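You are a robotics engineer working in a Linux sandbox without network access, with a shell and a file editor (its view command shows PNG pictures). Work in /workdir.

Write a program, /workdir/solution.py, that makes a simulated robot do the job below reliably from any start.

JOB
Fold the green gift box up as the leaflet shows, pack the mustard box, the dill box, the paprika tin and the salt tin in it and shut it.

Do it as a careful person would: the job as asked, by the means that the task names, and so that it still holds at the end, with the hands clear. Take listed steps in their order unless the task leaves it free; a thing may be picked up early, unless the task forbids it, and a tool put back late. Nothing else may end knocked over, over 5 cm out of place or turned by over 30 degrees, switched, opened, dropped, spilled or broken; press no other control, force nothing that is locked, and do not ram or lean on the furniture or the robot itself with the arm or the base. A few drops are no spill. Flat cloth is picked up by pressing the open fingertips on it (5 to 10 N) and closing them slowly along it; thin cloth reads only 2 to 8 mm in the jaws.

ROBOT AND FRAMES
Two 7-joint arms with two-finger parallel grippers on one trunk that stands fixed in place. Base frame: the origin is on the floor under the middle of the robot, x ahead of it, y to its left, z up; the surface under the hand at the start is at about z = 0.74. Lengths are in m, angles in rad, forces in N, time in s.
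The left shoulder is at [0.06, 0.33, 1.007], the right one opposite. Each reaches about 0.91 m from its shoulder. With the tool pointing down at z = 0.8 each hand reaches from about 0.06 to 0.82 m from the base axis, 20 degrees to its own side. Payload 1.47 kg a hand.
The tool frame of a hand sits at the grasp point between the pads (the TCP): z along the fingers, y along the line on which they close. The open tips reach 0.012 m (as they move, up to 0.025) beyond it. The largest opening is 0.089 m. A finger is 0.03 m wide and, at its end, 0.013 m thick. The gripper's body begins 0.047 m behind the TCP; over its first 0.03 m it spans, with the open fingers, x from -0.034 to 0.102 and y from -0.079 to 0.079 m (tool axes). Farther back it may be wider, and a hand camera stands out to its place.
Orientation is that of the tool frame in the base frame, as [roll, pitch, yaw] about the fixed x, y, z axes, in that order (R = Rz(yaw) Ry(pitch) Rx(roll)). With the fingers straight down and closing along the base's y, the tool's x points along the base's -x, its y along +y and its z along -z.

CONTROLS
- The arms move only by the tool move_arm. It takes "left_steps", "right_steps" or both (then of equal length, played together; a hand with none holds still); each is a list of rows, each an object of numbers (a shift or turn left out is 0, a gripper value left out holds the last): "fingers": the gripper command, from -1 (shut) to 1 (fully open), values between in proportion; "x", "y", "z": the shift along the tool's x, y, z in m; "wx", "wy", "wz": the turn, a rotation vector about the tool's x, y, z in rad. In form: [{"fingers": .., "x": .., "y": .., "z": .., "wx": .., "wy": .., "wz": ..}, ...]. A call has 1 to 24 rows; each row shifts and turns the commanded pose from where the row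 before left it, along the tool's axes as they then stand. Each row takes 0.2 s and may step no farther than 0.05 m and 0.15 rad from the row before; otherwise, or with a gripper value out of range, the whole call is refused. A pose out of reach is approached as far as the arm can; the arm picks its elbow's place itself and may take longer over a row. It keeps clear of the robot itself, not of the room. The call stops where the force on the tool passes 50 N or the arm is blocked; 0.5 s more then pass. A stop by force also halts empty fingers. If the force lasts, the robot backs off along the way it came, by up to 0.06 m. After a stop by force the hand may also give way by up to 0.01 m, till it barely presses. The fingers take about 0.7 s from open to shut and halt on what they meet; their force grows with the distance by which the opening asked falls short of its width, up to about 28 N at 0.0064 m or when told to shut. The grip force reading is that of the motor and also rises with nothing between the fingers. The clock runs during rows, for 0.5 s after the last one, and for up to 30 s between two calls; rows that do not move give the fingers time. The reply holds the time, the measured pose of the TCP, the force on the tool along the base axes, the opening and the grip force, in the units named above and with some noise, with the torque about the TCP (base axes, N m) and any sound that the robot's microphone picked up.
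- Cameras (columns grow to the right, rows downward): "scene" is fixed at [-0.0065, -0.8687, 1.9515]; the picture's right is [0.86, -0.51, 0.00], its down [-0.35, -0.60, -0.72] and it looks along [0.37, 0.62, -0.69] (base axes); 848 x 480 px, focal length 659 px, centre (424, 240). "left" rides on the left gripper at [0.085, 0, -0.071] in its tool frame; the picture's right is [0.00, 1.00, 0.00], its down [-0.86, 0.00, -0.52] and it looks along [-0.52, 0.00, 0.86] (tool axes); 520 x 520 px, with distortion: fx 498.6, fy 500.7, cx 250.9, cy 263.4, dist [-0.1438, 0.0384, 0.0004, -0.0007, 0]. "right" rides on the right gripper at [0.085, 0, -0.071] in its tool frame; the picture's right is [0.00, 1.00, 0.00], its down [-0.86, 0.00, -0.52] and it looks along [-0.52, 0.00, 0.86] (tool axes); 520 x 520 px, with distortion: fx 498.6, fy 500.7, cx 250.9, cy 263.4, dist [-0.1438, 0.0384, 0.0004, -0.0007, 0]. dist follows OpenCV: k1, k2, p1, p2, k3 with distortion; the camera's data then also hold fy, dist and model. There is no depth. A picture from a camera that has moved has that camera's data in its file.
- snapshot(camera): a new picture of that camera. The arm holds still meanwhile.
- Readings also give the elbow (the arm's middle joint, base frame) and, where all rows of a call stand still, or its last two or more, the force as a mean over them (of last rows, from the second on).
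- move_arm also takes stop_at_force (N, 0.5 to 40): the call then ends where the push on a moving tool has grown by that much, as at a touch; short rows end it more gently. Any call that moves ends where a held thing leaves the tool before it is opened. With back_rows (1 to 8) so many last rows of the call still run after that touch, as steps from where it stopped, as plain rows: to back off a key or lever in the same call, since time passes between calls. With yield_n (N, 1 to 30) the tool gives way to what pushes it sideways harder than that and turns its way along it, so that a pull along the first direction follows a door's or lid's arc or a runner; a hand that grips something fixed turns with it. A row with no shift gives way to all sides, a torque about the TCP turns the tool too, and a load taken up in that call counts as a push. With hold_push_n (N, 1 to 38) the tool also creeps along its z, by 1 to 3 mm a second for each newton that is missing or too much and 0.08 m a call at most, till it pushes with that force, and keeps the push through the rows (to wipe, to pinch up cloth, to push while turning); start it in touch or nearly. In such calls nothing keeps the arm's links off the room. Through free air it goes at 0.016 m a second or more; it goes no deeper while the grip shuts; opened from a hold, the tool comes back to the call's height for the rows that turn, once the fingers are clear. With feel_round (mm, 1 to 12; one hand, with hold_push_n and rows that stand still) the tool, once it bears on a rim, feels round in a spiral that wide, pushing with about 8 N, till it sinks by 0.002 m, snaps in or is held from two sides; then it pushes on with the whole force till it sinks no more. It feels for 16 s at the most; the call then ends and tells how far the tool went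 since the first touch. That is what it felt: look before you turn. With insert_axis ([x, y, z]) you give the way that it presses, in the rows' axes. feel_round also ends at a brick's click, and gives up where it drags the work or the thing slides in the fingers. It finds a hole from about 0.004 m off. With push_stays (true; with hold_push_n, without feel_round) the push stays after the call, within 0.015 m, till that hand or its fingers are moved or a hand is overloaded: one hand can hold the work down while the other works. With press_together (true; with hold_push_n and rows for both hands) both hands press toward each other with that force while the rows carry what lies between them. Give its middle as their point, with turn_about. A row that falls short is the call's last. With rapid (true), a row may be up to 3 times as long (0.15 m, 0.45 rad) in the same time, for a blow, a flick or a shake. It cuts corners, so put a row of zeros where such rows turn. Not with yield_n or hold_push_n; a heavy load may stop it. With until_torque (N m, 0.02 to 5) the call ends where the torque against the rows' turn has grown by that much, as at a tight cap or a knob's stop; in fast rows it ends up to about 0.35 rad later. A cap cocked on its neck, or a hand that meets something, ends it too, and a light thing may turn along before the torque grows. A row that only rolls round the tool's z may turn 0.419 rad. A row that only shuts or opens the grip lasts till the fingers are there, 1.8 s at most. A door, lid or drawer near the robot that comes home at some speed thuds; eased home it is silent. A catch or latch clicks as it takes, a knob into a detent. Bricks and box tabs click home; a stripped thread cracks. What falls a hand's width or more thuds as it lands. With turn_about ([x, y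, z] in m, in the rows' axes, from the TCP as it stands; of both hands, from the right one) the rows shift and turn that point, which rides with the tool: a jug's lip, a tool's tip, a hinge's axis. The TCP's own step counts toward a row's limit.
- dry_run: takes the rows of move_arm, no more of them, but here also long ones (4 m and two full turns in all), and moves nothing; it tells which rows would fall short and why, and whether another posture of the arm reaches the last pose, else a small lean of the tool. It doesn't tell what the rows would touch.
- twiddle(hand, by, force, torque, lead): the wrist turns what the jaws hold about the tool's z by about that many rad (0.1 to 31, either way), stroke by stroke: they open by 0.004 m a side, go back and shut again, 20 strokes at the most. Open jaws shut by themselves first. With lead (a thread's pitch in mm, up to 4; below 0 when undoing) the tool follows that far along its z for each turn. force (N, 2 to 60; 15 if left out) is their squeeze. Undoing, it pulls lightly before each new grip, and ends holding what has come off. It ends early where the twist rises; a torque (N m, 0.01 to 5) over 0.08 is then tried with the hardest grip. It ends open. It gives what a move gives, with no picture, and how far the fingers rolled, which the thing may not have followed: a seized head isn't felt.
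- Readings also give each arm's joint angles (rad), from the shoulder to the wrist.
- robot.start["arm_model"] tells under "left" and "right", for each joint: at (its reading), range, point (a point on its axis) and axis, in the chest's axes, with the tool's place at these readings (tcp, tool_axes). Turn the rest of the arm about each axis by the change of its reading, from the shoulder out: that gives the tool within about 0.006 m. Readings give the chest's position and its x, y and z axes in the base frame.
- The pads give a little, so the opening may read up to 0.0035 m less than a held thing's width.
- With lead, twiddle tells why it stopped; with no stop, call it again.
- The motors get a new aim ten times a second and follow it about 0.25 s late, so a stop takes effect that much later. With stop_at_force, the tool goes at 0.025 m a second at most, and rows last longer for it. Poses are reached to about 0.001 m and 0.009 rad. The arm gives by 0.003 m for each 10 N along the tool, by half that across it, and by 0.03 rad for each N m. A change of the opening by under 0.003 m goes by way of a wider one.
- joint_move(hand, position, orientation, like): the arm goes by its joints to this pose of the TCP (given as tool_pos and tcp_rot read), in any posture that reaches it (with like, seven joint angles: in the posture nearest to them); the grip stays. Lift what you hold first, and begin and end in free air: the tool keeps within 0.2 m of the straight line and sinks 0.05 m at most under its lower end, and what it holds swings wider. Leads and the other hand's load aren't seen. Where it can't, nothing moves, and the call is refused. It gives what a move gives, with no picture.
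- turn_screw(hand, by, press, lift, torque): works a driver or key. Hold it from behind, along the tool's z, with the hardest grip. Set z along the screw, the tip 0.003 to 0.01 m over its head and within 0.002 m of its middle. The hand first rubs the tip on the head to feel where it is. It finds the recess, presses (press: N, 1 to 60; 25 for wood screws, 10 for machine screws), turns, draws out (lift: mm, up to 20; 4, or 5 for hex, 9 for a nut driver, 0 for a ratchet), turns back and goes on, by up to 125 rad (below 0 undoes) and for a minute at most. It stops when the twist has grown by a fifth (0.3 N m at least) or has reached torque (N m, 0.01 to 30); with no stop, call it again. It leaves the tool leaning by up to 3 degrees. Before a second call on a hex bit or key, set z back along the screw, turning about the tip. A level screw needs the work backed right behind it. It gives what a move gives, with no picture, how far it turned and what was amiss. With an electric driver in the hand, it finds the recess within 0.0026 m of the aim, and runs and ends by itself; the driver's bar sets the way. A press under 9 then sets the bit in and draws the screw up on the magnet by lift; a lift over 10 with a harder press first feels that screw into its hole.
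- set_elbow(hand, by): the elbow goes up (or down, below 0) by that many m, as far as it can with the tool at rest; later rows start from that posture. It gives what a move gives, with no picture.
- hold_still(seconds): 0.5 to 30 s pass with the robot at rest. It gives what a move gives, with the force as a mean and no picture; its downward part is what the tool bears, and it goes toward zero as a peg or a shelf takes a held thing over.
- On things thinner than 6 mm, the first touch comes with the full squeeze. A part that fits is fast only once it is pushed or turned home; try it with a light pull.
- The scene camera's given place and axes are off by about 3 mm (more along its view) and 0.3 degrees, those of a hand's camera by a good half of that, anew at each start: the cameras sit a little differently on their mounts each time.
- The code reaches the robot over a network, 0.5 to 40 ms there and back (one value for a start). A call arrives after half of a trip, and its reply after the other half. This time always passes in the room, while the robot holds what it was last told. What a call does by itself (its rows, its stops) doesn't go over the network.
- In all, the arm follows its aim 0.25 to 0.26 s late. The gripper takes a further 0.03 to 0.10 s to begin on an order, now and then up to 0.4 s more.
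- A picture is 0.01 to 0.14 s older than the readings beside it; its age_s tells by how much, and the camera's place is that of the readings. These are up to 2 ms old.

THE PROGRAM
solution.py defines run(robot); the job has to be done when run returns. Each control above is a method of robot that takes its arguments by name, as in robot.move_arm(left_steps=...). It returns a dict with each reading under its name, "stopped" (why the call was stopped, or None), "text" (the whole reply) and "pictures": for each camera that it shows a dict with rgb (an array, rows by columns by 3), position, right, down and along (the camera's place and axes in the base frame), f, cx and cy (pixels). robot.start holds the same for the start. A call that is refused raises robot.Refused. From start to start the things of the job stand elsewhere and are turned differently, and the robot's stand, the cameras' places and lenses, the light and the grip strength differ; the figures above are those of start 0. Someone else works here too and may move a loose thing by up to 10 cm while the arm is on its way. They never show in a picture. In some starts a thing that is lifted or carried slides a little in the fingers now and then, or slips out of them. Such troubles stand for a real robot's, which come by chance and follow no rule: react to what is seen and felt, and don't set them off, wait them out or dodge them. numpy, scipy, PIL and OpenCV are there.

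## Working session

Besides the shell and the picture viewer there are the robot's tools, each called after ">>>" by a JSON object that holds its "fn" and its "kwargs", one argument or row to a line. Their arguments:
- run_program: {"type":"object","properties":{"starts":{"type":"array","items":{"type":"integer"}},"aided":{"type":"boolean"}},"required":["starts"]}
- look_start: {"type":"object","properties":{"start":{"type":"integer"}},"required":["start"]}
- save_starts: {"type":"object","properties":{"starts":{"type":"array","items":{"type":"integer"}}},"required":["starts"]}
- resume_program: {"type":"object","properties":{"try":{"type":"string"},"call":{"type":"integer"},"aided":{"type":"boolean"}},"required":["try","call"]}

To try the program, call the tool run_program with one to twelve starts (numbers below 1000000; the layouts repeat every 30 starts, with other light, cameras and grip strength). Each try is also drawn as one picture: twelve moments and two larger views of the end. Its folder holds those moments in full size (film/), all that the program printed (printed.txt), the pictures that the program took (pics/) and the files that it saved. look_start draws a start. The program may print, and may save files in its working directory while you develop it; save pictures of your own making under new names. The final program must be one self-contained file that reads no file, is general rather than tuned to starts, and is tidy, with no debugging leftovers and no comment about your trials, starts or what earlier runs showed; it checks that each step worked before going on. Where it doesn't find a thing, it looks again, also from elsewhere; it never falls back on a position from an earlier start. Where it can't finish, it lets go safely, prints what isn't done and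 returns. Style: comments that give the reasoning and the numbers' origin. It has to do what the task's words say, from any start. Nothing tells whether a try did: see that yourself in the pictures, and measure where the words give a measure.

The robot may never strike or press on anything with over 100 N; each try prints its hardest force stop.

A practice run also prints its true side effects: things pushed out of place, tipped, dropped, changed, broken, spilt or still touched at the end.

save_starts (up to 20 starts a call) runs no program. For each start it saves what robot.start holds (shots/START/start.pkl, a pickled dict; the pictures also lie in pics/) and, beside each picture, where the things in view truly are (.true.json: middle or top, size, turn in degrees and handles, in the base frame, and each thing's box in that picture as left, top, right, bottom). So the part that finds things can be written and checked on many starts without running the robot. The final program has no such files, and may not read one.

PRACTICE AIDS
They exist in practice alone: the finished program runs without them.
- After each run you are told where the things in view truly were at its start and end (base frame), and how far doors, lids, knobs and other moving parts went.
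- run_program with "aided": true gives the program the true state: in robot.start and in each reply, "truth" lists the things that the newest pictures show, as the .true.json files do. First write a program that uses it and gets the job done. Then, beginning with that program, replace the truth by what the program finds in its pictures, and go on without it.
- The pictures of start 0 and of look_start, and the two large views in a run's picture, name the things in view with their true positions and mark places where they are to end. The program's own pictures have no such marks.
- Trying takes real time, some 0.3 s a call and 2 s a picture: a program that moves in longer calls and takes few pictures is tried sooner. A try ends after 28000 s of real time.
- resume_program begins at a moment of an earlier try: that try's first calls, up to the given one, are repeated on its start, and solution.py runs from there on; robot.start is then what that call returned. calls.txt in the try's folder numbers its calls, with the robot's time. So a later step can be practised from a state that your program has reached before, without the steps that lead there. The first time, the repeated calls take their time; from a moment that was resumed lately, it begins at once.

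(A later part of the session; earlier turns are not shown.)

```bash
cd /workdir; cat src/b_arms.py
```

```text
# ---------------------------------------------------------------------------
# The arms: their reach, the room they take, and their moves.
# ---------------------------------------------------------------------------

EASY, DOABLE = 0.9, 1.4     # strains of an arm: one to plan for, and one to put up with


class Chain:
    """The kinematics of one arm, from the model that the robot gives."""

    def __init__(self, model, chest, chest_axes):
        A = np.array(chest_axes, float).T
        self.zero = np.array(model["at"])
        self.low, self.high = (np.array(model["range"]) + (0.1, -0.1)).T
        self.points = 1000 * (np.array(model["point"]) @ A.T + chest)
        self.axes = np.array([unit(A @ a) for a in model["axis"]])
        self.tcp = 1000 * (A @ model["tcp"] + chest)
        self.R = Rotation.from_matrix(A @ np.array(model["tool_axes"]).T).as_matrix()
        self.shoulder = self.points[0]
        self.twists = np.zeros((7, 4, 4))       # how points move as each joint begins to turn
        self.twists[:, :3, :3] = np.cross(np.eye(3), self.axes[:, None])
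        self.twists[:, :3, 3] = np.cross(self.points, self.axes)

    def forward(self, q):
        """The TCP's pose, and for each joint the matrix that takes its link from the model's place to its own."""
        angles = (q - self.zero)[:, None, None]
        links = np.eye(4) + np.sin(angles) * self.twists + (1 - np.cos(angles)) * (self.twists @ self.twists)
        for i in range(1, 7):
            links[i] = links[i - 1] @ links[i]
        R, t = links[6, :3, :3], links[6, :3, 3]
        return Pose(R @ self.tcp + t, R @ self.R), links

    def jacobian(self, q):
        """The TCP's pose, and how fast it shifts (in m) and turns as each joint turns."""
        pose, links = self.forward(q)
        R, t = links[:, :3, :3], links[:, :3, 3]
        shifts = R @ (self.twists[:, :3, :3] @ ((pose.p - t)[:, None] @ R).transpose(0, 2, 1) + self.twists[:, :3, 3:])
        return pose, shifts[:, :, 0].T / 1000, (R @ self.axes[:, :, None])[:, :, 0].T

    def near(self, pose, q):
        """Joint angles for the pose, found from q, with the elbow up; None if there are none."""
        q = np.array(q, float)
        for i in range(40):
            now, shifts, turns = self.jacobian(q)
            miss = np.concatenate([(pose.p - now.p) / 1000, 0.3 * now.R @ turn_between(now.R, pose.R)])
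            J = np.vstack([shifts, 0.3 * turns])
            inverse = J.T @ np.linalg.inv(J @ J.T + 1e-4 * np.eye(6))
            step = inverse @ miss
            if i < 30:      # the spare freedom goes to untwisting the upper arm, which lifts the elbow
                spare = np.eye(7)[2] - inverse @ J[:, 2]
                step -= (q[2] + step[2]) * spare / max(spare[2], 0.3)
            size = np.abs(step).max()
            q = np.clip(q + step * 0.5 / max(size, 0.5), self.low, self.high)
            if size < 2e-3:
                break
        return q if np.linalg.norm(miss) < 3e-3 else None

    def strain(self, q):
        """Low for an easy posture: elbow up and bent, wrist away from its stops."""
        return (2 * abs(q[2]) + 0.2 * abs(q[4]) + 0.1 * abs(q[6]) + 3 * max(0, abs(q[6]) - 2.7)
                + 3 * max(0, 0.95 - q[3]) + 2 * max(0, 0.3 - q[5]))

    def solve(self, pose):
        """The easiest posture for the pose, or None."""
        d = pose.p - 250 * pose.R[:, 2] - self.shoulder
        if np.linalg.norm(d) > 740:     # upper arm 293, forearm 351, wrist offset 76
            return None
        swing = math.atan2(d[1], d[0]) * self.axes[0][2]
        found = [self.near(pose, [swing, 0.2, 0, 1.8, 0, 1.2, roll]) for roll in (-1.6, 1.6)]
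        return min((q for q in found if q is not None), key=self.strain, default=None)

    def follow(self, poses):
        """Postures along a path, or None if some part of it is out of reach."""
        postures = [self.solve(poses[0])]
        for pose in poses[1:]:
            if postures[-1] is not None:
                postures.append(self.near(pose, postures[-1]))
        return None if postures[-1] is None else postures

    def balls(self, q, opening, sway=0):
        """Balls that fill out the hand and the forearm, if the elbow may be `sway` mm off its place."""
        pose, links = self.forward(q)
        elbow, wrist = (links[i, :3] @ (*self.points[i], 1) for i in (3, 5))
        return np.vstack([hand_balls(pose._replace(opening=opening)), np.linspace((*wrist, 55), (*elbow, 55 + sway), 5)])


def hand_balls(pose):
    """Balls (x, y, z, radius) that fill out the wrist, the camera and the fingers; sized from pictures."""
    h, t = pose.opening / 2, tip_length(pose.opening)
    balls = [(0, 0, -160, 48), (0, 0, -220, 52), (-40, 0, -98, 27), (88, 0, -85, 22), (60, 0, -105, 15)]
    for s in (-1, 1):
        balls += [(0, s * (h + 4), t - 12, 14), (0, s * (h + 8), t - 34, 16), (0, s * (h + 19), t - 54, 16),
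                  (0, s * 68, -54, 14), (0, s * 64, -78, 18), (0, s * 24, -72, 27), (0, s * 16, -112, 38)]
    balls = np.array(balls, float)
    balls[:, :3] = balls[:, :3] @ pose.R.T + pose.p
    return balls


# A block is something to keep clear of: its middle, its axes and its half sizes.
Block = namedtuple("Block", "middle R half")


def card_blocks(box, names=PANELS):
    blocks, frames = [], box.frames()
    for name in names:
        (R, t), outline = frames[name], np.array(PANELS[name].outline)
        low, high = np.r_[outline.min(0), 0], np.r_[outline.max(0), CARD]
        blocks.append(Block(R @ (low + high) / 2 + t, R, (high - low) / 2))
    return blocks


def gap_to_blocks(balls, blocks):
    middles, Rs, halves = (np.array(part) for part in zip(*blocks))
    local = np.einsum("bnj,bjk->bnk", balls[None, :, :3] - middles[:, None], Rs)
    outside = np.maximum(np.abs(local) - halves[:, None], 0)
    return (np.linalg.norm(outside, axis=2) - balls[:, 3]).min()


def gap_between(balls, others):
    apart = np.linalg.norm(balls[:, None, :3] - others[None, :, :3], axis=2)
    return (apart - balls[:, 3:] - others[:, 3]).min()


class Arms:
    """Turns paths of poses into the robot's rows and keeps track of where the arms are aimed."""

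    def __init__(self, robot):
        self.robot = robot
        self.reading = start = robot.start
        self.chains = {hand: Chain(start["arm_model"][hand], start["chest position"], start["chest axes"])
                       for hand in OTHER}
        self.aim = {hand: self.pose(hand) for hand in OTHER}
        self.unsure = set()     # hands whose aim the robot has moved by itself
        self.holding = {}       # the force (a vector) with which a hand holds the work down
        self.clicks = 0         # how many have been heard

    def call(self, control, **arguments):
        reply = getattr(self.robot, control)(**arguments)
        self.clicks += str(reply.get("heard")).count("click")
        return reply

    def pose(self, hand):
        R = Rotation.from_euler("xyz", self.reading[hand + "_tcp_rot"]).as_matrix()
        return Pose(1000 * np.array(self.reading[hand + "_tool_pos"]), R)

    def opening(self, hand):
        return 1000 * self.reading[hand + "_opening"]

    def tip(self, hand):
        pose = self.pose(hand)
        return pose.p + pose.R[:, 2] * tip_length(self.opening(hand))

    def force(self, hand):
        return np.array(self.reading.get(hand + "_mean force", self.reading[hand + "_ft_force"]))

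    def joints(self, hand):
        return np.array(self.reading[hand + "_joint angles"])

    def balls(self, hand):
        return self.chains[hand].balls(self.joints(hand), self.opening(hand))

    def give(self, hand):
        """The matrix of how far the hand gives, in mm for each newton: each joint by 1 mrad for a N m, and
        0.26 mm on top of that (fitted to pushes on a table). It does not give straight along the force."""
        shifts = self.chains[hand].jacobian(self.joints(hand))[1]
        return shifts @ shifts.T + 0.26 * np.eye(3)

    def steps(self, hand, path, speed):
        """The path cut into poses a row apart: `speed` mm and 0.14 rad at most (the robot allows 0.15)."""
        last, steps = self.aim[hand], []
        for pose in path:
            angle = np.linalg.norm(turn_between(last.R, pose.R))
            n = max(1, math.ceil(np.linalg.norm(pose.p - last.p) / speed), math.ceil(angle / 0.14))
            steps += [between_poses(last, pose, k / n)._replace(opening=pose.opening) for k in range(1, n + 1)]
            last = pose
        return steps

    def send(self, hand, steps, **options):
        """One call of move_arm. Returns why it stopped, or None."""
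        rows, last = [], self.aim[hand]
        for pose in steps:
            values = np.r_[last.R.T @ (pose.p - last.p) / 1000, turn_between(last.R, pose.R)]
            rows.append(dict(zip(("x", "y", "z", "wx", "wy", "wz"), values.tolist())))
            if pose.opening is not None:
                rows[-1]["fingers"] = float(np.clip(pose.opening / 44.5 - 1, -1, 1))
            last = pose
        self.reading = self.call("move_arm", **{hand + "_steps": rows}, **options)
        return self.take_note(hand, last)

    def take_note(self, hand, last):
        """Takes in the reply to a move that was to end at this pose. Returns why it stopped, or None."""
        self.holding.pop(hand, None)
        stopped, fell_short = self.reading["stopped"], "out of reach" in self.reading["text"]
        if fell_short and not stopped and np.linalg.norm(self.pose(hand).p - last.p) > 10:
            stopped = "sent out of its reach"
        # Rows count from the robot's own aim, which can't be read. The pose shows it to about 1 mm,
        # and less well under a load, so a reading is only blended in unless the robot has moved the aim.
        force = self.force(hand)
        loaded = np.linalg.norm(force) > 1.5
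        share = 1.0 if stopped or fell_short or hand in self.unsure else 0.0 if loaded else 0.4
        self.aim[hand] = between_poses(last, shifted(self.pose(hand), -self.give(hand) @ force * loaded), share)
        if not loaded:
            self.unsure.discard(hand)
        # A jolt on either hand ends the push of the one that holds the work down; it is then taken up anew.
        other = OTHER[hand]
        if other in self.holding and self.force(other)[2] < -0.5 * self.holding[other][2]:
            self.aim[other] = self.pose(other)
            self.hold_down(other, self.holding[other])
        return stopped

    @staticmethod
    def bear(hand, stopped, holding=False):
        """A move goes on after a jolt on the other hand. The robot also halts when card that both
        fingers touched leaves them; that only matters if something is meant to be held."""
        if not ("held thing" in stopped and not holding or f"({OTHER[hand]} hand)" in stopped):
            raise Failed(f"the {hand} hand was {stopped}")

    def move(self, hand, path, speed=45, holding=False):
        steps = self.steps(hand, path, speed)
        while steps:
            if stopped := self.send(hand, steps[:24]):
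                self.bear(hand, stopped, holding)
                row = re.search(r"row (\d+)", stopped)
                steps = self.steps(hand, steps[min(int(row.group(1)) if row else 24, 24, len(steps)) - 1:], speed)
            else:
                steps = steps[24:]

    def swing(self, hand, pose, q):
        """Goes to the pose by the joints, and ends in that posture; false if the robot will not."""
        angles = Rotation.from_matrix(pose.R).as_euler("xyz")
        for _ in range(3):
            try:
                self.reading = self.call("joint_move", hand=hand, position=(pose.p / 1000).tolist(),
                                         orientation=angles.tolist(), like=q.tolist())
            except self.robot.Refused:
                return False
            if not (stopped := self.take_note(hand, pose)):
                return True
            self.bear(hand, stopped)
        raise Failed(f"the {hand} hand was {stopped}")

    def hold_down(self, hand, force):
        """An outstretched arm gives so far that the robot takes it for blocked; it then has to push less."""
        for share in (1, 0.85, 0.7):
            if not self.push(hand, [self.aim[hand]] * 12, share * force, push_stays=True):
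                break
        self.holding[hand] = share * force

    def push(self, hand, path, force, in_touch=True, **options):
        """Follows a short path while pushing with a steady force. Returns why it stopped, or None.

        In touch, the aim has to creep the way that the arm gives, or the force would come out askew."""
        axis = unit(self.give(hand) @ force if in_touch else force)
        steps = self.steps(hand, path, 45)
        self.unsure.add(hand)
        stopped = self.send(hand, steps, hold_push_n=float(force @ axis), insert_axis=(self.aim[hand].R.T @ axis).tolist(), **options)
        if not stopped:
            self.aim[hand] = self.aim[hand]._replace(R=steps[-1].R)
        return stopped

    def touch(self, hand, pose, newtons=2):
        """Creeps towards the pose; true if something was met on the way."""
        return bool(self.send(hand, self.steps(hand, [pose], 2)[:24], stop_at_force=newtons))

    def grip(self, hand, opening):
        """Sets the fingers and returns the opening at which they came to rest."""
        self.move(hand, [self.aim[hand]._replace(opening=opening)])
        return self.opening(hand)

    def wait(self, seconds):
        self.reading = self.call("hold_still", seconds=seconds)

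    def travel(self, hand, goal, blocks, holding=False):
        """Goes through free air to the pose, clear of the blocks and of the other arm.

        The way is planned in joint angles, so that the wrist unwinds the right way round and the
        elbow stays up: long rows would let it sag outwards, into whatever stands beside the robot.
        A load does go by rows, which are gentler and end as soon as it slips."""
        chain, others = self.chains[hand], self.balls(OTHER[hand])
        # The fingers travel as narrow as they may: they close before the way and open after it.
        wanted = self.opening(hand) if holding or goal.opening is None else goal.opening
        opening = min(self.opening(hand), wanted)
        first, last = self.joints(hand), chain.solve(goal)
        if last is None or gap_between(chain.balls(last, opening), others) < 0:
            raise NoWay(f"the {hand} hand cannot get to {goal.p.round()}")

        def between(q0, q1):
            n = math.ceil(max(np.abs(q1 - q0).max() / 0.05, 1))
            return [q0 + (q1 - q0) * k / n for k in range(1, n + 1)]

        def gap(q):
            balls = chain.balls(q, opening)
            return min(gap_to_blocks(balls, blocks), gap_between(balls, others) - 15)

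        def drawn_back(q):
            """The posture itself, and ones with the hand drawn back, higher or nearer to the shoulder.
            A load is not taken nearer, where it would hang beyond the table's edge."""
            pose = chain.forward(q)[0]
            home = unit((chain.shoulder - pose.p) * [1, 1, 0]) * (not holding)
            found = [chain.near(shifted(backed(pose, back), UP * up + home * nearer), q) for back, up, nearer
                     in ((70, 0, 0), (0, 90, 20), (0, 60, 120), (90, 90, 40), (0, 180, 60), (0, 260, 140))]
            return [q] + [v for v in found if v is not None]

        def length(way):
            return sum(np.abs(b - a).max() for a, b in zip(way, way[1:]))

        # The ends may lie closer to the work than the 25 mm wanted on the way.
        ends = [(chain.forward(q)[0].p, gap(q) - 3) for q in (first, last)]

        def clear(q):
            p = chain.forward(q)[0].p
            return gap(q) >= min(25, *(least + 0.1 * np.linalg.norm(p - end) for end, least in ends))

        ways = sorted(([first, a, b, last] for a in drawn_back(first) for b in drawn_back(last)), key=length)
        for way in ways:
            legs = [between(a, b) for a, b in zip(way, way[1:]) if a is not b]
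            if all(map(clear, itertools.chain(*legs))):
                break
        else:
            # From a twisted posture the joints swing the hand wide; it rises straight till there is room for that.
            rise = [shifted(self.aim[hand], by * UP) for by in (20, 40, 60, 80)]
            postures = [chain.near(pose, first) for pose in rise]
            if rise[-1].p[2] > TABLE + 400 or not all(q is not None and clear(q) for q in postures):
                raise NoWay(f"there is no free way for the {hand} hand to {goal.p.round()}")
            self.move(hand, rise, holding=holding)
            return self.travel(hand, goal, blocks, holding)
        if wanted < self.opening(hand) - 1.5:
            self.grip(hand, wanted)
        for leg in legs:
            path = [chain.forward(q)[0] for q in leg]
            if leg is legs[-1]:
                path[-1] = goal._replace(opening=None)
            if holding or not self.swing(hand, path[-1], leg[-1]):
                self.move(hand, thinned(self.aim[hand], path), holding=holding)
        if wanted > opening + 1.5:
            self.grip(hand, wanted)


def thinned(start, path):
    """Leaves out poses of a dense path as long as each row stays within the robot's limits."""
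    kept = [start]
    for pose, following in zip(path, path[1:]):
        if (np.linalg.norm(following.p - kept[-1].p) > 45
                or np.linalg.norm(turn_between(kept[-1].R, following.R)) > 0.14):
            kept.append(pose)
    return kept[1:] + path[-1:]
```

```bash
cd /workdir; cat src/c_vision.py
```

```text
# ---------------------------------------------------------------------------
# Seeing. A thing is found by its colour, and then measured by fitting the
# silhouette of its known shape to the pictures.
# ---------------------------------------------------------------------------

AGREED = 0.7        # a silhouette that fits agrees to 0.9 or more, a wrong one to about 0.3


def ramp(values, no, yes):
    """0 at `no` and beyond, 1 at `yes` and beyond."""
    return np.clip((values - no) / (yes - no), 0, 1)


def square(size):
    return np.ones((size, size), np.uint8)


def filled(shape, polygons):
    image = np.zeros(shape, np.uint8)
    for polygon in polygons:
        cv2.fillPoly(image, [np.round(16 * polygon).astype(np.int32)], 1, shift=4)
    return np.float32(image)


class Picture:
    """A picture without its lens distortion. Its colours are kept as logarithms of ratios,
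    which shadows and the exposure leave alone."""

    def __init__(self, data, robot_balls, shift):
        self.R = np.array([data["right"], data["down"], data["along"]])
        self.place = 1000 * np.array(data["position"]) + shift @ self.R
        self.K = np.array([[data["f"], 0, data["cx"]], [0, data.get("fy", data["f"]), data["cy"]], [0, 0, 1]])
        rgb = cv2.undistort(np.float32(data["rgb"]), self.K, np.array(data.get("dist", np.zeros(5)), float))
        self.rgb = cv2.GaussianBlur(rgb, (0, 0), 0.7)
        red, green, blue = cv2.split(np.log(self.rgb + 4))
        self.red_green, self.green_blue, self.light = red - green, green - blue, (red + green + blue) / 3
        self.seen = np.ones(red.shape, np.float32)      # 0 where the robot is in the way
        for ball in robot_balls:
            depth = (ball[:3] - self.place) @ self.R[2]
            if depth > 1.6 * ball[3]:
                middle = self.pixels(ball[:3]).round().astype(int).tolist()
                cv2.circle(self.seen, middle, round(1.5 * ball[3] * data["f"] / depth), 0, -1)

    def pixels(self, points):
        seen_from_here = (np.asarray(points) - self.place) @ self.R.T @ self.K.T
        return seen_from_here[..., :2] / np.maximum(seen_from_here[..., 2:], 5)

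    def middle(self, z):
        """Where the line of sight meets a level plane."""
        return self.place + self.R[2] * (z - self.place[2]) / self.R[2, 2]

    def silhouette(self, faces):
        return filled(self.seen.shape, map(self.pixels, faces))


class Map:
    """A level plane from above: 1 where some picture shows the colour, -1 where none does,
    0 where nothing is seen. Unless told otherwise, it covers all that the arms can reach."""

    def __init__(self, pictures, colour, z, middle=(620, 25), half=(380, 775), cell=3.0):
        self.cell = cell
        self.x, self.y = np.meshgrid(*(np.arange(m - h, m + h, cell) for m, h in zip(middle, half)))
        layers = []
        for picture in pictures:
            where = np.float32(picture.pixels(np.dstack([self.x, self.y, np.full(self.x.shape, z)])))
            image = np.where(picture.seen > 0, cv2.GaussianBlur(colour(picture), (0, 0), 1), np.float32("nan"))
            layers.append(cv2.remap(image, where, None, cv2.INTER_NEAREST, borderValue=math.nan))
        self.values = np.nan_to_num(2 * np.fmax.reduce(layers) - 1)

    def drawn(self, outlines, yaw, reach):
        """The outlines, turned by the yaw, as cells round the middle of a square of that reach."""
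        half, fine = math.ceil(reach / self.cell), 3
        to_cells = turn(UP, yaw)[:2, :2].T * fine / self.cell
        size = 2 * half + 1
        image = filled((fine * size,) * 2, (outline[:, :2] @ to_cells + fine * half + 1 for outline in outlines))
        return cv2.resize(image, (size, size), interpolation=cv2.INTER_AREA)

    def weighed(self, weights):
        return cv2.filter2D(self.values, -1, weights, borderType=cv2.BORDER_CONSTANT)

    def mean(self, shape):
        return self.weighed(shape / shape.sum())

    def best(self, scores_at, yaws):
        """The best score, and its place (x, y, yaw)."""
        found = []
        for yaw in yaws:
            scores = scores_at(yaw)
            cell = scores.argmax()
            found.append((scores.flat[cell], vec(self.x.flat[cell], self.y.flat[cell], yaw)))
        return max(found, key=lambda item: item[0])

    def search(self, outlines, yaws):
        """The place at which a shape covers most of the colour and has least of it round about."""
        reach = max(np.linalg.norm(outline[:, :2], axis=1).max() for outline in outlines) + 5 * self.cell

        def scores_at(yaw):
            shape = self.drawn(outlines, yaw, reach)
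            return self.weighed(2 * shape - cv2.dilate(shape, square(9)))

        return self.best(scores_at, yaws)[1]


class Fit:
    """Fits a shape to pictures. `faces(values, picture)` gives its faces for the values that are sought."""

    def __init__(self, pictures, colour, faces):
        self.views = [(picture, colour(picture)) for picture in pictures]
        self.faces = faces

    def misfit(self, values, blur):
        """Where silhouette and colour differ, blurred over that many pixels. Its square is an area in pixels."""
        parts = []
        for picture, colour in self.views:
            differing = (picture.silhouette(self.faces(values, picture)) - colour) * picture.seen
            small = cv2.resize(differing, None, fx=1 / blur, fy=1 / blur, interpolation=cv2.INTER_AREA)
            parts.append(blur * cv2.GaussianBlur(small, (0, 0), 1).ravel())
        return np.concatenate(parts)

    def wrong_area(self, values):
        return float(np.square(self.misfit(values, 4)).sum())

    def refine(self, guess, steps, blurs):
        """Gauss-Newton from coarse to fine. A value's step moves its edge by about a pixel.
        A faint pull towards the guess keeps those values in place that the pictures don't show."""
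        values, pull = np.array(guess, float), 0.02
        for blur in blurs:
            moves = np.diag(steps) * blur / 2
            for _ in range(6):
                J = np.array([self.misfit(values + move, blur) - self.misfit(values - move, blur) for move in moves]) / blur
                change = np.linalg.solve(J @ J.T + (pull + 2 / blur) * np.eye(len(values)),
                                         -J @ self.misfit(values, blur) - pull * (values - guess) / steps)
                values += np.clip(change, -3 * blur, 3 * blur) * steps
                if np.abs(change).max() < 0.1 * blur:
                    break
        return values

    def agreement(self, values):
        """1 if all along the outline the colour is inside and not outside, 0 if the two don't differ."""
        good, length = 0.0, 0.0
        for picture, colour in self.views:
            shape = cv2.morphologyEx(picture.silhouette(self.faces(values, picture)), cv2.MORPH_CLOSE, square(7))
            inside = cv2.erode(shape, square(7)) - cv2.erode(shape, square(11))
            outside = cv2.dilate(shape, square(11)) - cv2.dilate(shape, square(7))
            good += ((inside * (colour > 0.5) + outside * (colour < 0.5)) * picture.seen).sum()
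            length += ((inside + outside) * picture.seen).sum()
        return 2 * good / length - 1 if length > 400 else 0.0


# The card.

def card_colour(picture):
    """Red against green is about -0.4 on the card, 0 on grey things and 0.3 on the wood."""
    card = np.float32((picture.red_green < -0.13) & (picture.green_blue > -0.04))
    # A threshold moves a blurred edge towards its darker side. Along the outline, the card's share
    # of each pixel is therefore taken from where the pixel lies between its neighbours.
    near = cv2.getStructuringElement(cv2.MORPH_ELLIPSE, (9, 9))
    green = picture.rgb[..., 1] - picture.rgb[..., 0]
    share = (green - cv2.erode(green, near)) / (cv2.morphologyEx(green, cv2.MORPH_GRADIENT, near) + 1e-3)
    return np.where(cv2.morphologyEx(card, cv2.MORPH_GRADIENT, near) > 0, ramp(share, 0.2, 0.8), card)


def card_faces(box, eye):
    """The side of each panel that is turned to the eye. The cut edges are brown and don't count."""
    faces = []
    for name, (R, t) in box.frames().items():
        outline = np.array(PANELS[name].outline)
        w = CARD if (eye - t) @ R[:, 2] > CARD / 2 else 0.0
        faces.append(np.c_[outline, np.full(len(outline), w)] @ R.T + t)
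    return faces


PLACE_STEPS = [0.8, 0.8, 0.3]       # mm, mm, degrees: about a pixel each, seen from 0.4 m


def box_fit(pictures, box, creases=()):
    """The fit of the box's place and of these creases, the values to begin with, and the box for given values."""
    def box_of(values):
        return box.at(*values[:3]).folded(dict(zip(creases, values[3:])))

    fit = Fit(pictures, card_colour, lambda values, picture: card_faces(box_of(values), picture.place))
    return fit, vec(box.x, box.y, box.yaw, *(box.folds.get(name, 0.0) for name in creases)), box_of


def measure_box(pictures, box, creases=()):
    """The box as the pictures show it, if it is roughly where it is thought to be; else None."""
    fit, values, box_of = box_fit(pictures, box)
    fit, values, box_of = box_fit(pictures, box_of(fit.refine(values, PLACE_STEPS, (16, 8))), creases)
    # A crease may be far from where it is thought to be; another angle has to fit clearly better.
    for i in range(3, len(values)):
        others = [np.r_[values[:i], angle, values[i + 1:]] for angle in range(-50, 111, 10)]
        panel = list(PANELS).index(creases[i - 3])
        others = [other for other in others if card_faces(box_of(other), UP)[panel][:, 2].min() > TABLE - 3]
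        best = min(others, key=fit.wrong_area, default=values)
        if fit.wrong_area(best) < fit.wrong_area(values) - 250:
            values = best
    values = fit.refine(values, PLACE_STEPS + [0.6] * len(creases), (8, 4, 2))
    return box_of(values) if fit.agreement(values) > AGREED else None


def search_box(pictures, box, yaws, creases=()):
    """The box wherever the pictures show it, or None."""
    place = Map(pictures, card_colour, TABLE + CARD).search(card_faces(box.at(0, 0, 0), 2000 * UP), yaws)
    return measure_box(pictures, box.at(*place), creases)


def box_moved(picture, box):
    """Whether a picture from close by fits a box that lies 2 to 10 cm off clearly better."""
    fit, values, _ = box_fit([picture], box)
    shifts = [r * vec(cos(a), sin(a), 0) for r in (20, 40, 70, 100) for a in range(0, 360, 30)]
    return min(fit.wrong_area(values + shift) for shift in shifts) < 0.5 * fit.wrong_area(values) - 2000


def calibrated(pictures, cameras, box):
    """The flat blank, and how far each camera is from its given place (along its own axes).

    That error is about 2 mm and turns with the hand, so views with different headings show it."""
    def faces(values, picture):
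        shift = values[3:].reshape(-1, 3)[list(OTHER).index(cameras[pictures.index(picture)])]
        return [face - shift @ picture.R for face in card_faces(box.at(*values[:3]), picture.place)]

    fit = Fit(pictures, card_colour, faces)
    values = fit.refine(np.r_[box.x, box.y, box.yaw, np.zeros(6)], PLACE_STEPS + [0.8, 0.8, 2.0] * 2, (8, 4, 2))
    if fit.agreement(values) < AGREED or np.abs(values[3:].reshape(-1, 3)[:, :2]).max() > 7:
        return None     # the blank was moved between the pictures
    return box.at(*values[:3]), dict(zip(OTHER, values[3:].reshape(-1, 3)))


# The table and the tray.

def wood_colour(picture):
    """Red against blue is 0.65 or more on the wood, and 0.4 at most on the tray and the floor."""
    return ramp(picture.red_green + picture.green_blue, 0.45, 0.62) * ramp(picture.green_blue - picture.red_green, 0.45, 0.3)


def table_edge(pictures):
    """The x of the table's front edge. Card may jut out over it and tells nothing."""
    wood, card = Map(pictures, wood_colour, TABLE), Map(pictures, card_colour, TABLE)
    wood_beyond = np.cumsum((wood.values * (card.values < 0)).sum(axis=0)[::-1])
    return wood.x[0, ::-1][wood_beyond.argmax()]


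def rectangle(length, width):
    return np.array([(-1, -1), (1, -1), (1, 1), (-1, 1)]) * (length / 2, width / 2)


TRAY_SIZE = (270.0, 170.0, 12.0)
TRAY_FLOOR = 4.0


def search_tray(pictures, near):
    """The tray's place: the rectangle round the spices that is not wood."""
    view = Map(pictures, lambda picture: 1 - wood_colour(picture), TABLE + TRAY_SIZE[2], near, (200, 200))
    return view.search([rectangle(*TRAY_SIZE[:2])], range(0, 180, 3))


# The spices. Each is 18 mm high and has a white label in the middle of its coloured top.
# The ramps reach from a white thing to the colour; glare leaves about half of that.

def mustard_colour(picture):
    return ramp(picture.green_blue - picture.red_green, 0.1, 0.5) * (picture.red_green > 0)


def dill_colour(picture):
    return ramp(picture.green_blue, 0.1, -0.3)


def paprika_colour(picture):
    return ramp(picture.red_green - picture.green_blue, 0.0, 0.5)


def grey_colour(picture):
    return ramp(np.abs(picture.red_green) + np.abs(picture.green_blue), 0.6, 0.4)


def salt_colour(picture):
    darker_than_label = ramp(cv2.dilate(picture.light, square(81)) - picture.light, 0.3, 1.3)
    return grey_colour(picture) * darker_than_label


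Spice = namedtuple("Spice", "colour outline label width round")
SPICE_HEIGHT = 18.0
SPICE_TOP = TABLE + TRAY_FLOOR + SPICE_HEIGHT
SPICE_BOX = rectangle(66, 42), rectangle(56, 16), 42.0, False
SPICE_TIN = np.array([(23 * cos(a), 23 * sin(a)) for a in range(0, 360, 15)]), rectangle(29, 11), 46.0, True
SPICES = {"mustard box": Spice(mustard_colour, *SPICE_BOX), "dill box": Spice(dill_colour, *SPICE_BOX),
          "paprika tin": Spice(paprika_colour, *SPICE_TIN), "salt tin": Spice(salt_colour, *SPICE_TIN)}


def overturned(spice):
    """Underneath it has no label, and a tin is of bare metal there."""
    return spice._replace(colour=grey_colour if spice.round else spice.colour, label=None)


def search_spice(picture, spice, top, near, reach):
    """The place (x, y, yaw) of a spice whose top is at this height, within reach of a spot; or None.

    The top must have more of the colour than both its label and its surroundings."""
    view = Map([picture], spice.colour, top, near[:2], (reach + 45,) * 2, 1.5)

    def scores_at(yaw):
        face, wider = (view.drawn([scale * spice.outline], yaw, 55) for scale in (1, 1.35))
        if spice.label is None:
            return view.mean(face) - view.mean(wider - face) - 0.6      # the corner of a larger thing stands out by 1.1
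        label = view.drawn([spice.label], yaw, 55)
        on_label, on_face, round_about = map(view.mean, (label, face - label, wider - face))
        return np.sqrt(np.maximum(on_face - on_label, 0) * np.maximum(on_face - round_about, 0))

    score, place = view.best(scores_at, range(0, 180, 15))
    score, place = view.best(scores_at, np.arange(-8, 9, 2) + place[2])
    return place if score > 0.7 else None     # a spice scores 0.9 to 1.6, other things 0.5 at most
```

```bash
cd /workdir; cat src/d_scene.py src/f_job.py
```

```text
# ---------------------------------------------------------------------------
# The scene: what is known of the things on the table, and the ways to look at
# them and to get to them.
# ---------------------------------------------------------------------------

SIDE_OF = {"left": 1, "right": -1}      # the sign of y on that hand's side


def view_pose(target, heading, towards, tilt):
    """The camera 430 mm from the target, from where it takes in the whole blank. The fingers point
    towards the heading, 31 degrees off the line of sight."""
    along = leaning(towards, tilt)
    R = axes(along, heading) @ turn(V, 31.2)
    return Pose(target - 430 * along - R @ vec(85, 0, -71), R, 89)


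class Scene:
    def __init__(self, robot):
        self.arms = Arms(robot)
        self.shifts = dict.fromkeys(("left", "right", "scene"), np.zeros(3))
        self.busy = set()       # hands that are at work on something
        self.box = None
        self.edge = None        # x of the table's front edge
        self.tray = None        # x, y, yaw
        self.spices = {}        # x, y, yaw of those that have been found and not yet taken
        self.looks = dict(SPICES)       # what each is thought to look like from above

    # Keeping clear.

    def obstacles(self):
        """The leaflet, which leans at the back of the table, and the tray with its spices."""
        blocks = []
        if self.edge is not None:
            R = turn(V, 20)
            blocks.append(Block(vec(self.edge + 410, 200, TABLE) + R @ (100, 0, 160), R, vec(100, 350, 160)))
        if self.tray is not None:
            half = vec(*TRAY_SIZE[:2], SPICE_TOP - TABLE) / 2
            blocks.append(Block(vec(*self.tray[:2], TABLE + half[2]), turn(UP, self.tray[2]), half))
        return blocks

    def blocks(self):
        table = Block(vec(0, 0, TABLE - 50), np.eye(3), vec(2000, 2000, 50))
        return [table] + self.obstacles() + (card_blocks(self.box) if self.box else [])

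    def rim(self):
        """The tray's rim as a string of small balls."""
        corners = rectangle(*TRAY_SIZE[:2]) @ turn(UP, self.tray[2])[:2, :2].T + self.tray[:2]
        return np.array([(*point, TABLE + 8, 3) for i in range(4) for point in np.linspace(corners[i - 1], corners[i], 25)])

    def tray_gap(self, box):
        return gap_to_blocks(self.rim(), card_blocks(box))

    def effort(self, hand, poses):
        """The arm's worst strain on its way through the poses; infinite if it can't get through."""
        chain = self.arms.chains[hand]
        if min(gap_to_blocks(hand_balls(pose), self.obstacles()) for pose in poses) < 8:
            return math.inf
        postures = chain.follow(poses)
        return max(map(chain.strain, postures)) if postures else math.inf

    # Getting about.

    def park(self, hand):
        pose = Pose(vec(380, 440 * SIDE_OF[hand], 1040), axes(-UP, U))
        if np.linalg.norm(self.arms.aim[hand].p - pose.p) > 10:
            self.arms.travel(hand, pose, self.blocks())

    def go(self, hand, pose, holding=False):
        if OTHER[hand] not in self.busy:
            self.park(OTHER[hand])
        self.arms.travel(hand, pose, self.blocks(), holding)

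    def reach(self, hand, pose, back=50):
        """Goes behind a pose at the box, makes sure that the box is still there, and comes up along the fingers."""
        self.go(hand, backed(pose, back))
        if not self.busy and box_moved(self.picture(hand), self.box):
            thought = self.box
            self.survey(hand)
            if np.linalg.norm(self.box.origin - thought.origin) > 5 or abs(self.box.yaw - thought.yaw) > 3:
                raise Failed("the box is no longer where it was")
            self.go(hand, backed(pose, back))
        self.busy.add(hand)
        self.arms.move(hand, [pose], 25)

    def withdraw(self, hand, by=70):
        """The hand first stops straining where it stands, or it would drag the box along."""
        pose = self.arms.pose(hand)
        self.arms.move(hand, [pose, backed(pose, by)])
        self.busy.discard(hand)

    def let_go(self):
        """Takes both hands off whatever they are doing. The one that holds the work down goes last,
        unless it hems the other in."""
        for hand in 2 * sorted(self.busy, key=lambda hand: hand in self.arms.holding):
            if hand in self.busy:
                with contextlib.suppress(Failed):
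                    if self.arms.opening(hand) > 1.5:
                        self.arms.grip(hand, min(self.arms.opening(hand) + 25, 89))
                    self.withdraw(hand, 100)
        if self.busy:
            raise Failed("a hand cannot be drawn back")

    # Looking.

    def picture(self, camera):
        data = self.arms.call("snapshot", camera=camera)["pictures"][camera]
        return Picture(data, np.vstack([self.arms.balls(hand) for hand in OTHER]), self.shifts[camera])

    def look_at(self, hand, target, towards=None, least_tilt=0, turns=(0, 40, -40)):
        """A picture from as nearly above the target as the arm can manage, or None. The camera stands
        off towards the shoulder unless told otherwise."""
        chain, other = self.arms.chains[hand], OTHER[hand]
        away = unit((target - chain.shoulder) * [1, 1, 0])
        for tilt, angle in itertools.product(range(least_tilt, 46, 10), turns):
            pose = view_pose(target, turn(UP, angle) @ away, -away if towards is None else towards, tilt)
            q = chain.solve(pose)
            if q is None or chain.strain(q) > DOABLE:
                continue
            if other not in self.busy or gap_between(chain.balls(q, 89), self.arms.balls(other)) > 30:
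                with contextlib.suppress(NoWay):
                    self.go(hand, pose)
                    return self.picture(hand)
        return None

    def sweep(self, first=()):
        """Pictures of these spots, and then of the whole table, part by part."""
        for x, y in [*first, *((620, y) for y in (-200, -450, 50, 300))]:
            picture = self.look_at("left" if y > 150 else "right", vec(x, y, TABLE))
            if picture:
                yield picture

    def find_blank(self):
        """Finds the flat blank, and with its help the cameras' errors and the table's edge."""
        def views():
            yield [self.picture(camera) for camera in self.shifts]
            for picture in self.sweep():
                yield [picture, self.picture("scene")]

        for pictures in views():
            self.box = search_box(pictures, Box(0, 0, 0), range(-180, 180, 6))
            if self.box:
                middle = self.box.to_base((0, 40, 0))
                pictures = [self.look_at("left", middle, turns=(110, -110)), self.look_at("left", middle), self.look_at("right", middle)]
                result = all(pictures) and calibrated(pictures, ("left", "left", "right"), self.box)
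                if result:
                    self.box, shifts = result
                    self.shifts.update(shifts)
                    self.edge = table_edge(pictures)
                    return
        raise Failed("the flat box is not to be seen")

    def find_spices(self, names, near):
        """Looks near a spot, then all over the table. The places of their neighbours are renewed on the way."""
        for picture in self.sweep([near]):
            for name in {*names, *self.spices}:
                place = search_spice(picture, self.looks[name], SPICE_TOP, picture.middle(SPICE_TOP), 230)
                if place is not None:
                    self.spices[name] = place
            missing = [name for name in names if name not in self.spices]
            if not missing:
                return
        raise Failed(f"the {missing[0]} is not to be seen")

    def find_tray(self):
        """Finds the spices, which are first sought beside the blank, and the tray round them."""
        self.find_spices(SPICES, (self.edge + 230, self.box.y - 400))
        middle = np.mean([place[:2] for place in self.spices.values()], axis=0)
        self.tray = search_tray([next(self.sweep([middle]))], middle)

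    def survey(self, hand, creases=(), least_tilt=0, seen_from=None):
        """Measures anew where the box is and how far these creases are folded. Returns the picture.
        The camera stands off to the hand's own side, unless a direction in box axes is given."""
        if self.box.folds.get("back", 0) > 60:      # the raised lid creeps, and each degree of it would look like 1 mm
            creases = list(dict.fromkeys([*creases, "lid"]))
        for viewer, tilt in ((hand, least_tilt), (OTHER[hand], least_tilt), (hand, 30), (OTHER[hand], 30)):
            corners = np.vstack(card_faces(self.box, UP))
            middle = (corners.min(0) + corners.max(0)) / 2
            middle = np.mean([middle, middle, *(block.middle for block in card_blocks(self.box, creases))], axis=0)
            towards = vec(-0.5, SIDE_OF[viewer], 0) if seen_from is None else self.box.R @ seen_from
            picture = self.look_at(viewer, middle, towards, tilt) or self.look_at(viewer, middle)
            box = picture and (measure_box([picture], self.box, creases)
                               or search_box([picture], self.box, self.box.yaw + np.arange(-45, 46, 5), creases))
            if box:
                self.box = box
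                return picture
            self.let_go()
        raise Failed("the box is not to be seen, or not in the shape that it should have")


# ---------------------------------------------------------------------------
# The job: each step is given a place where both hands can do it, is done, is
# checked, and is tried again if need be.
# ---------------------------------------------------------------------------

def best_place(scene, steps):
    """The box at the place that suits the first step, and as many as may be of those after it."""
    def suited(box):
        return len(list(itertools.takewhile(lambda step: step.suits(box, EASY, 10), steps)))

    # The box stays near the table's edge and in the middle between the arms, as far as the tray allows.
    yaws = steps[0].yaws
    places = sorted(itertools.product((95, 75), range(60, 400, 20), yaws),
                    key=lambda place: abs(place[1] - 140) + 6 * abs(place[2] - yaws[0]) - 2 * place[0])
    boxes = [scene.box.at(scene.edge + x, y, scene.box.yaw + wrap(yaw - scene.box.yaw)) for x, y, yaw in places]
    best, most = None, 0
    for box in boxes:
        count = suited(box)
        if count > most:
            best, most = box, count
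        if most == len(steps):
            break
    best = best or next((box for box in boxes if steps[0].suits(box, DOABLE, 5)), None)
    if best is None:
        raise Failed("there is no place on the table where the hands can do it")
    return best


def way_round_tray(scene, goal):
    """The box at short intervals on its way to the goal. It is turned as far to the left of the goal as needed."""
    least = min(12, scene.tray_gap(scene.box) - 1)
    for y in np.arange(goal.y, 460, 20):
        way = [scene.box]
        for place in (vec(goal.x, y, scene.box.yaw), vec(goal.x, y, goal.yaw), vec(goal.x, goal.y, goal.yaw)):
            start = vec(way[-1].x, way[-1].y, way[-1].yaw)
            n = math.ceil(max(abs(place[2] - start[2]) / 6, np.linalg.norm((place - start)[:2]) / 20))
            way += [goal.at(*between) for between in np.linspace(start, place, n + 1)[1:]]
        if min(map(scene.tray_gap, way)) >= least:
            return way
    raise Failed("there is no way for the box past the tray")


def slide_box(scene, steps):
    """Takes the box by its front wall and slides it to a place that suits the next steps."""
    def grips(camera):
        return [box.pose((0, -HALF_V, 30), -UP, camera * U, 0) for box in way]

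    scene.let_go()
    way = way_round_tray(scene, best_place(scene, steps))
    effort, hand, camera = min((scene.effort(hand, grips(camera)), hand, camera) for hand in OTHER for camera in (-1, 1))
    if effort == math.inf:
        raise Failed("neither hand can slide the box to its place")
    scene.reach(hand, grips(camera)[0]._replace(opening=45), 60)
    steps[0].pinch(hand)
    scene.arms.move(hand, grips(camera), holding=True)
    scene.box = way[-1]
    scene.arms.grip(hand, 45)
    scene.withdraw(hand)
    scene.survey(hand)


def carry_out(scene, steps):
    """Does the first of the steps."""
    step, trouble = steps[0], None
    for _ in range(5):
        try:
            # A place that only just suits is given up if a hand has found no way there.
            if not step.suits(scene.box, *((EASY, 10) if isinstance(trouble, NoWay) else (DOABLE, 0))):
                slide_box(scene, steps)
                if not step.suits(scene.box, DOABLE, 0):
                    raise Failed("the box has not come to lie where it was to")
            step.act()
            trouble = Failed("it did not come out as it should")
        except Failed as failure:
            trouble = failure
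            scene.let_go()
        if step.done():
            return
    raise trouble


def run(robot):
    scene = Scene(robot)
    steps = [RaiseFront(scene, 1), LiftBack(scene, -1), CreaseBack(scene, -1), FoldEars(scene, -1), FoldEars(scene, 1),
             LiftSide(scene, 1), RollSide(scene, 1), LiftSide(scene, -1), RollSide(scene, -1),
             *(Pack(scene, name, side) for name, side in zip(SPICES, (-1, 1, 1, -1))),
             BendLidFlaps(scene, 1), ShutLid(scene, -1)]
    try:
        scene.find_blank()
        scene.find_tray()
        while steps:
            carry_out(scene, steps)
            steps.pop(0)
        print("The box is folded, packed and shut.")
    except (Failed, robot.Refused) as trouble:
        print(f"Stopped, as {trouble}. Not done: {', '.join(step.name for step in steps)}.")
    try:
        scene.let_go()
        for hand in OTHER:
            scene.park(hand)
    except (Failed, robot.Refused) as trouble:
        print(f"The hands are not quite out of the way, as {trouble}.")
```

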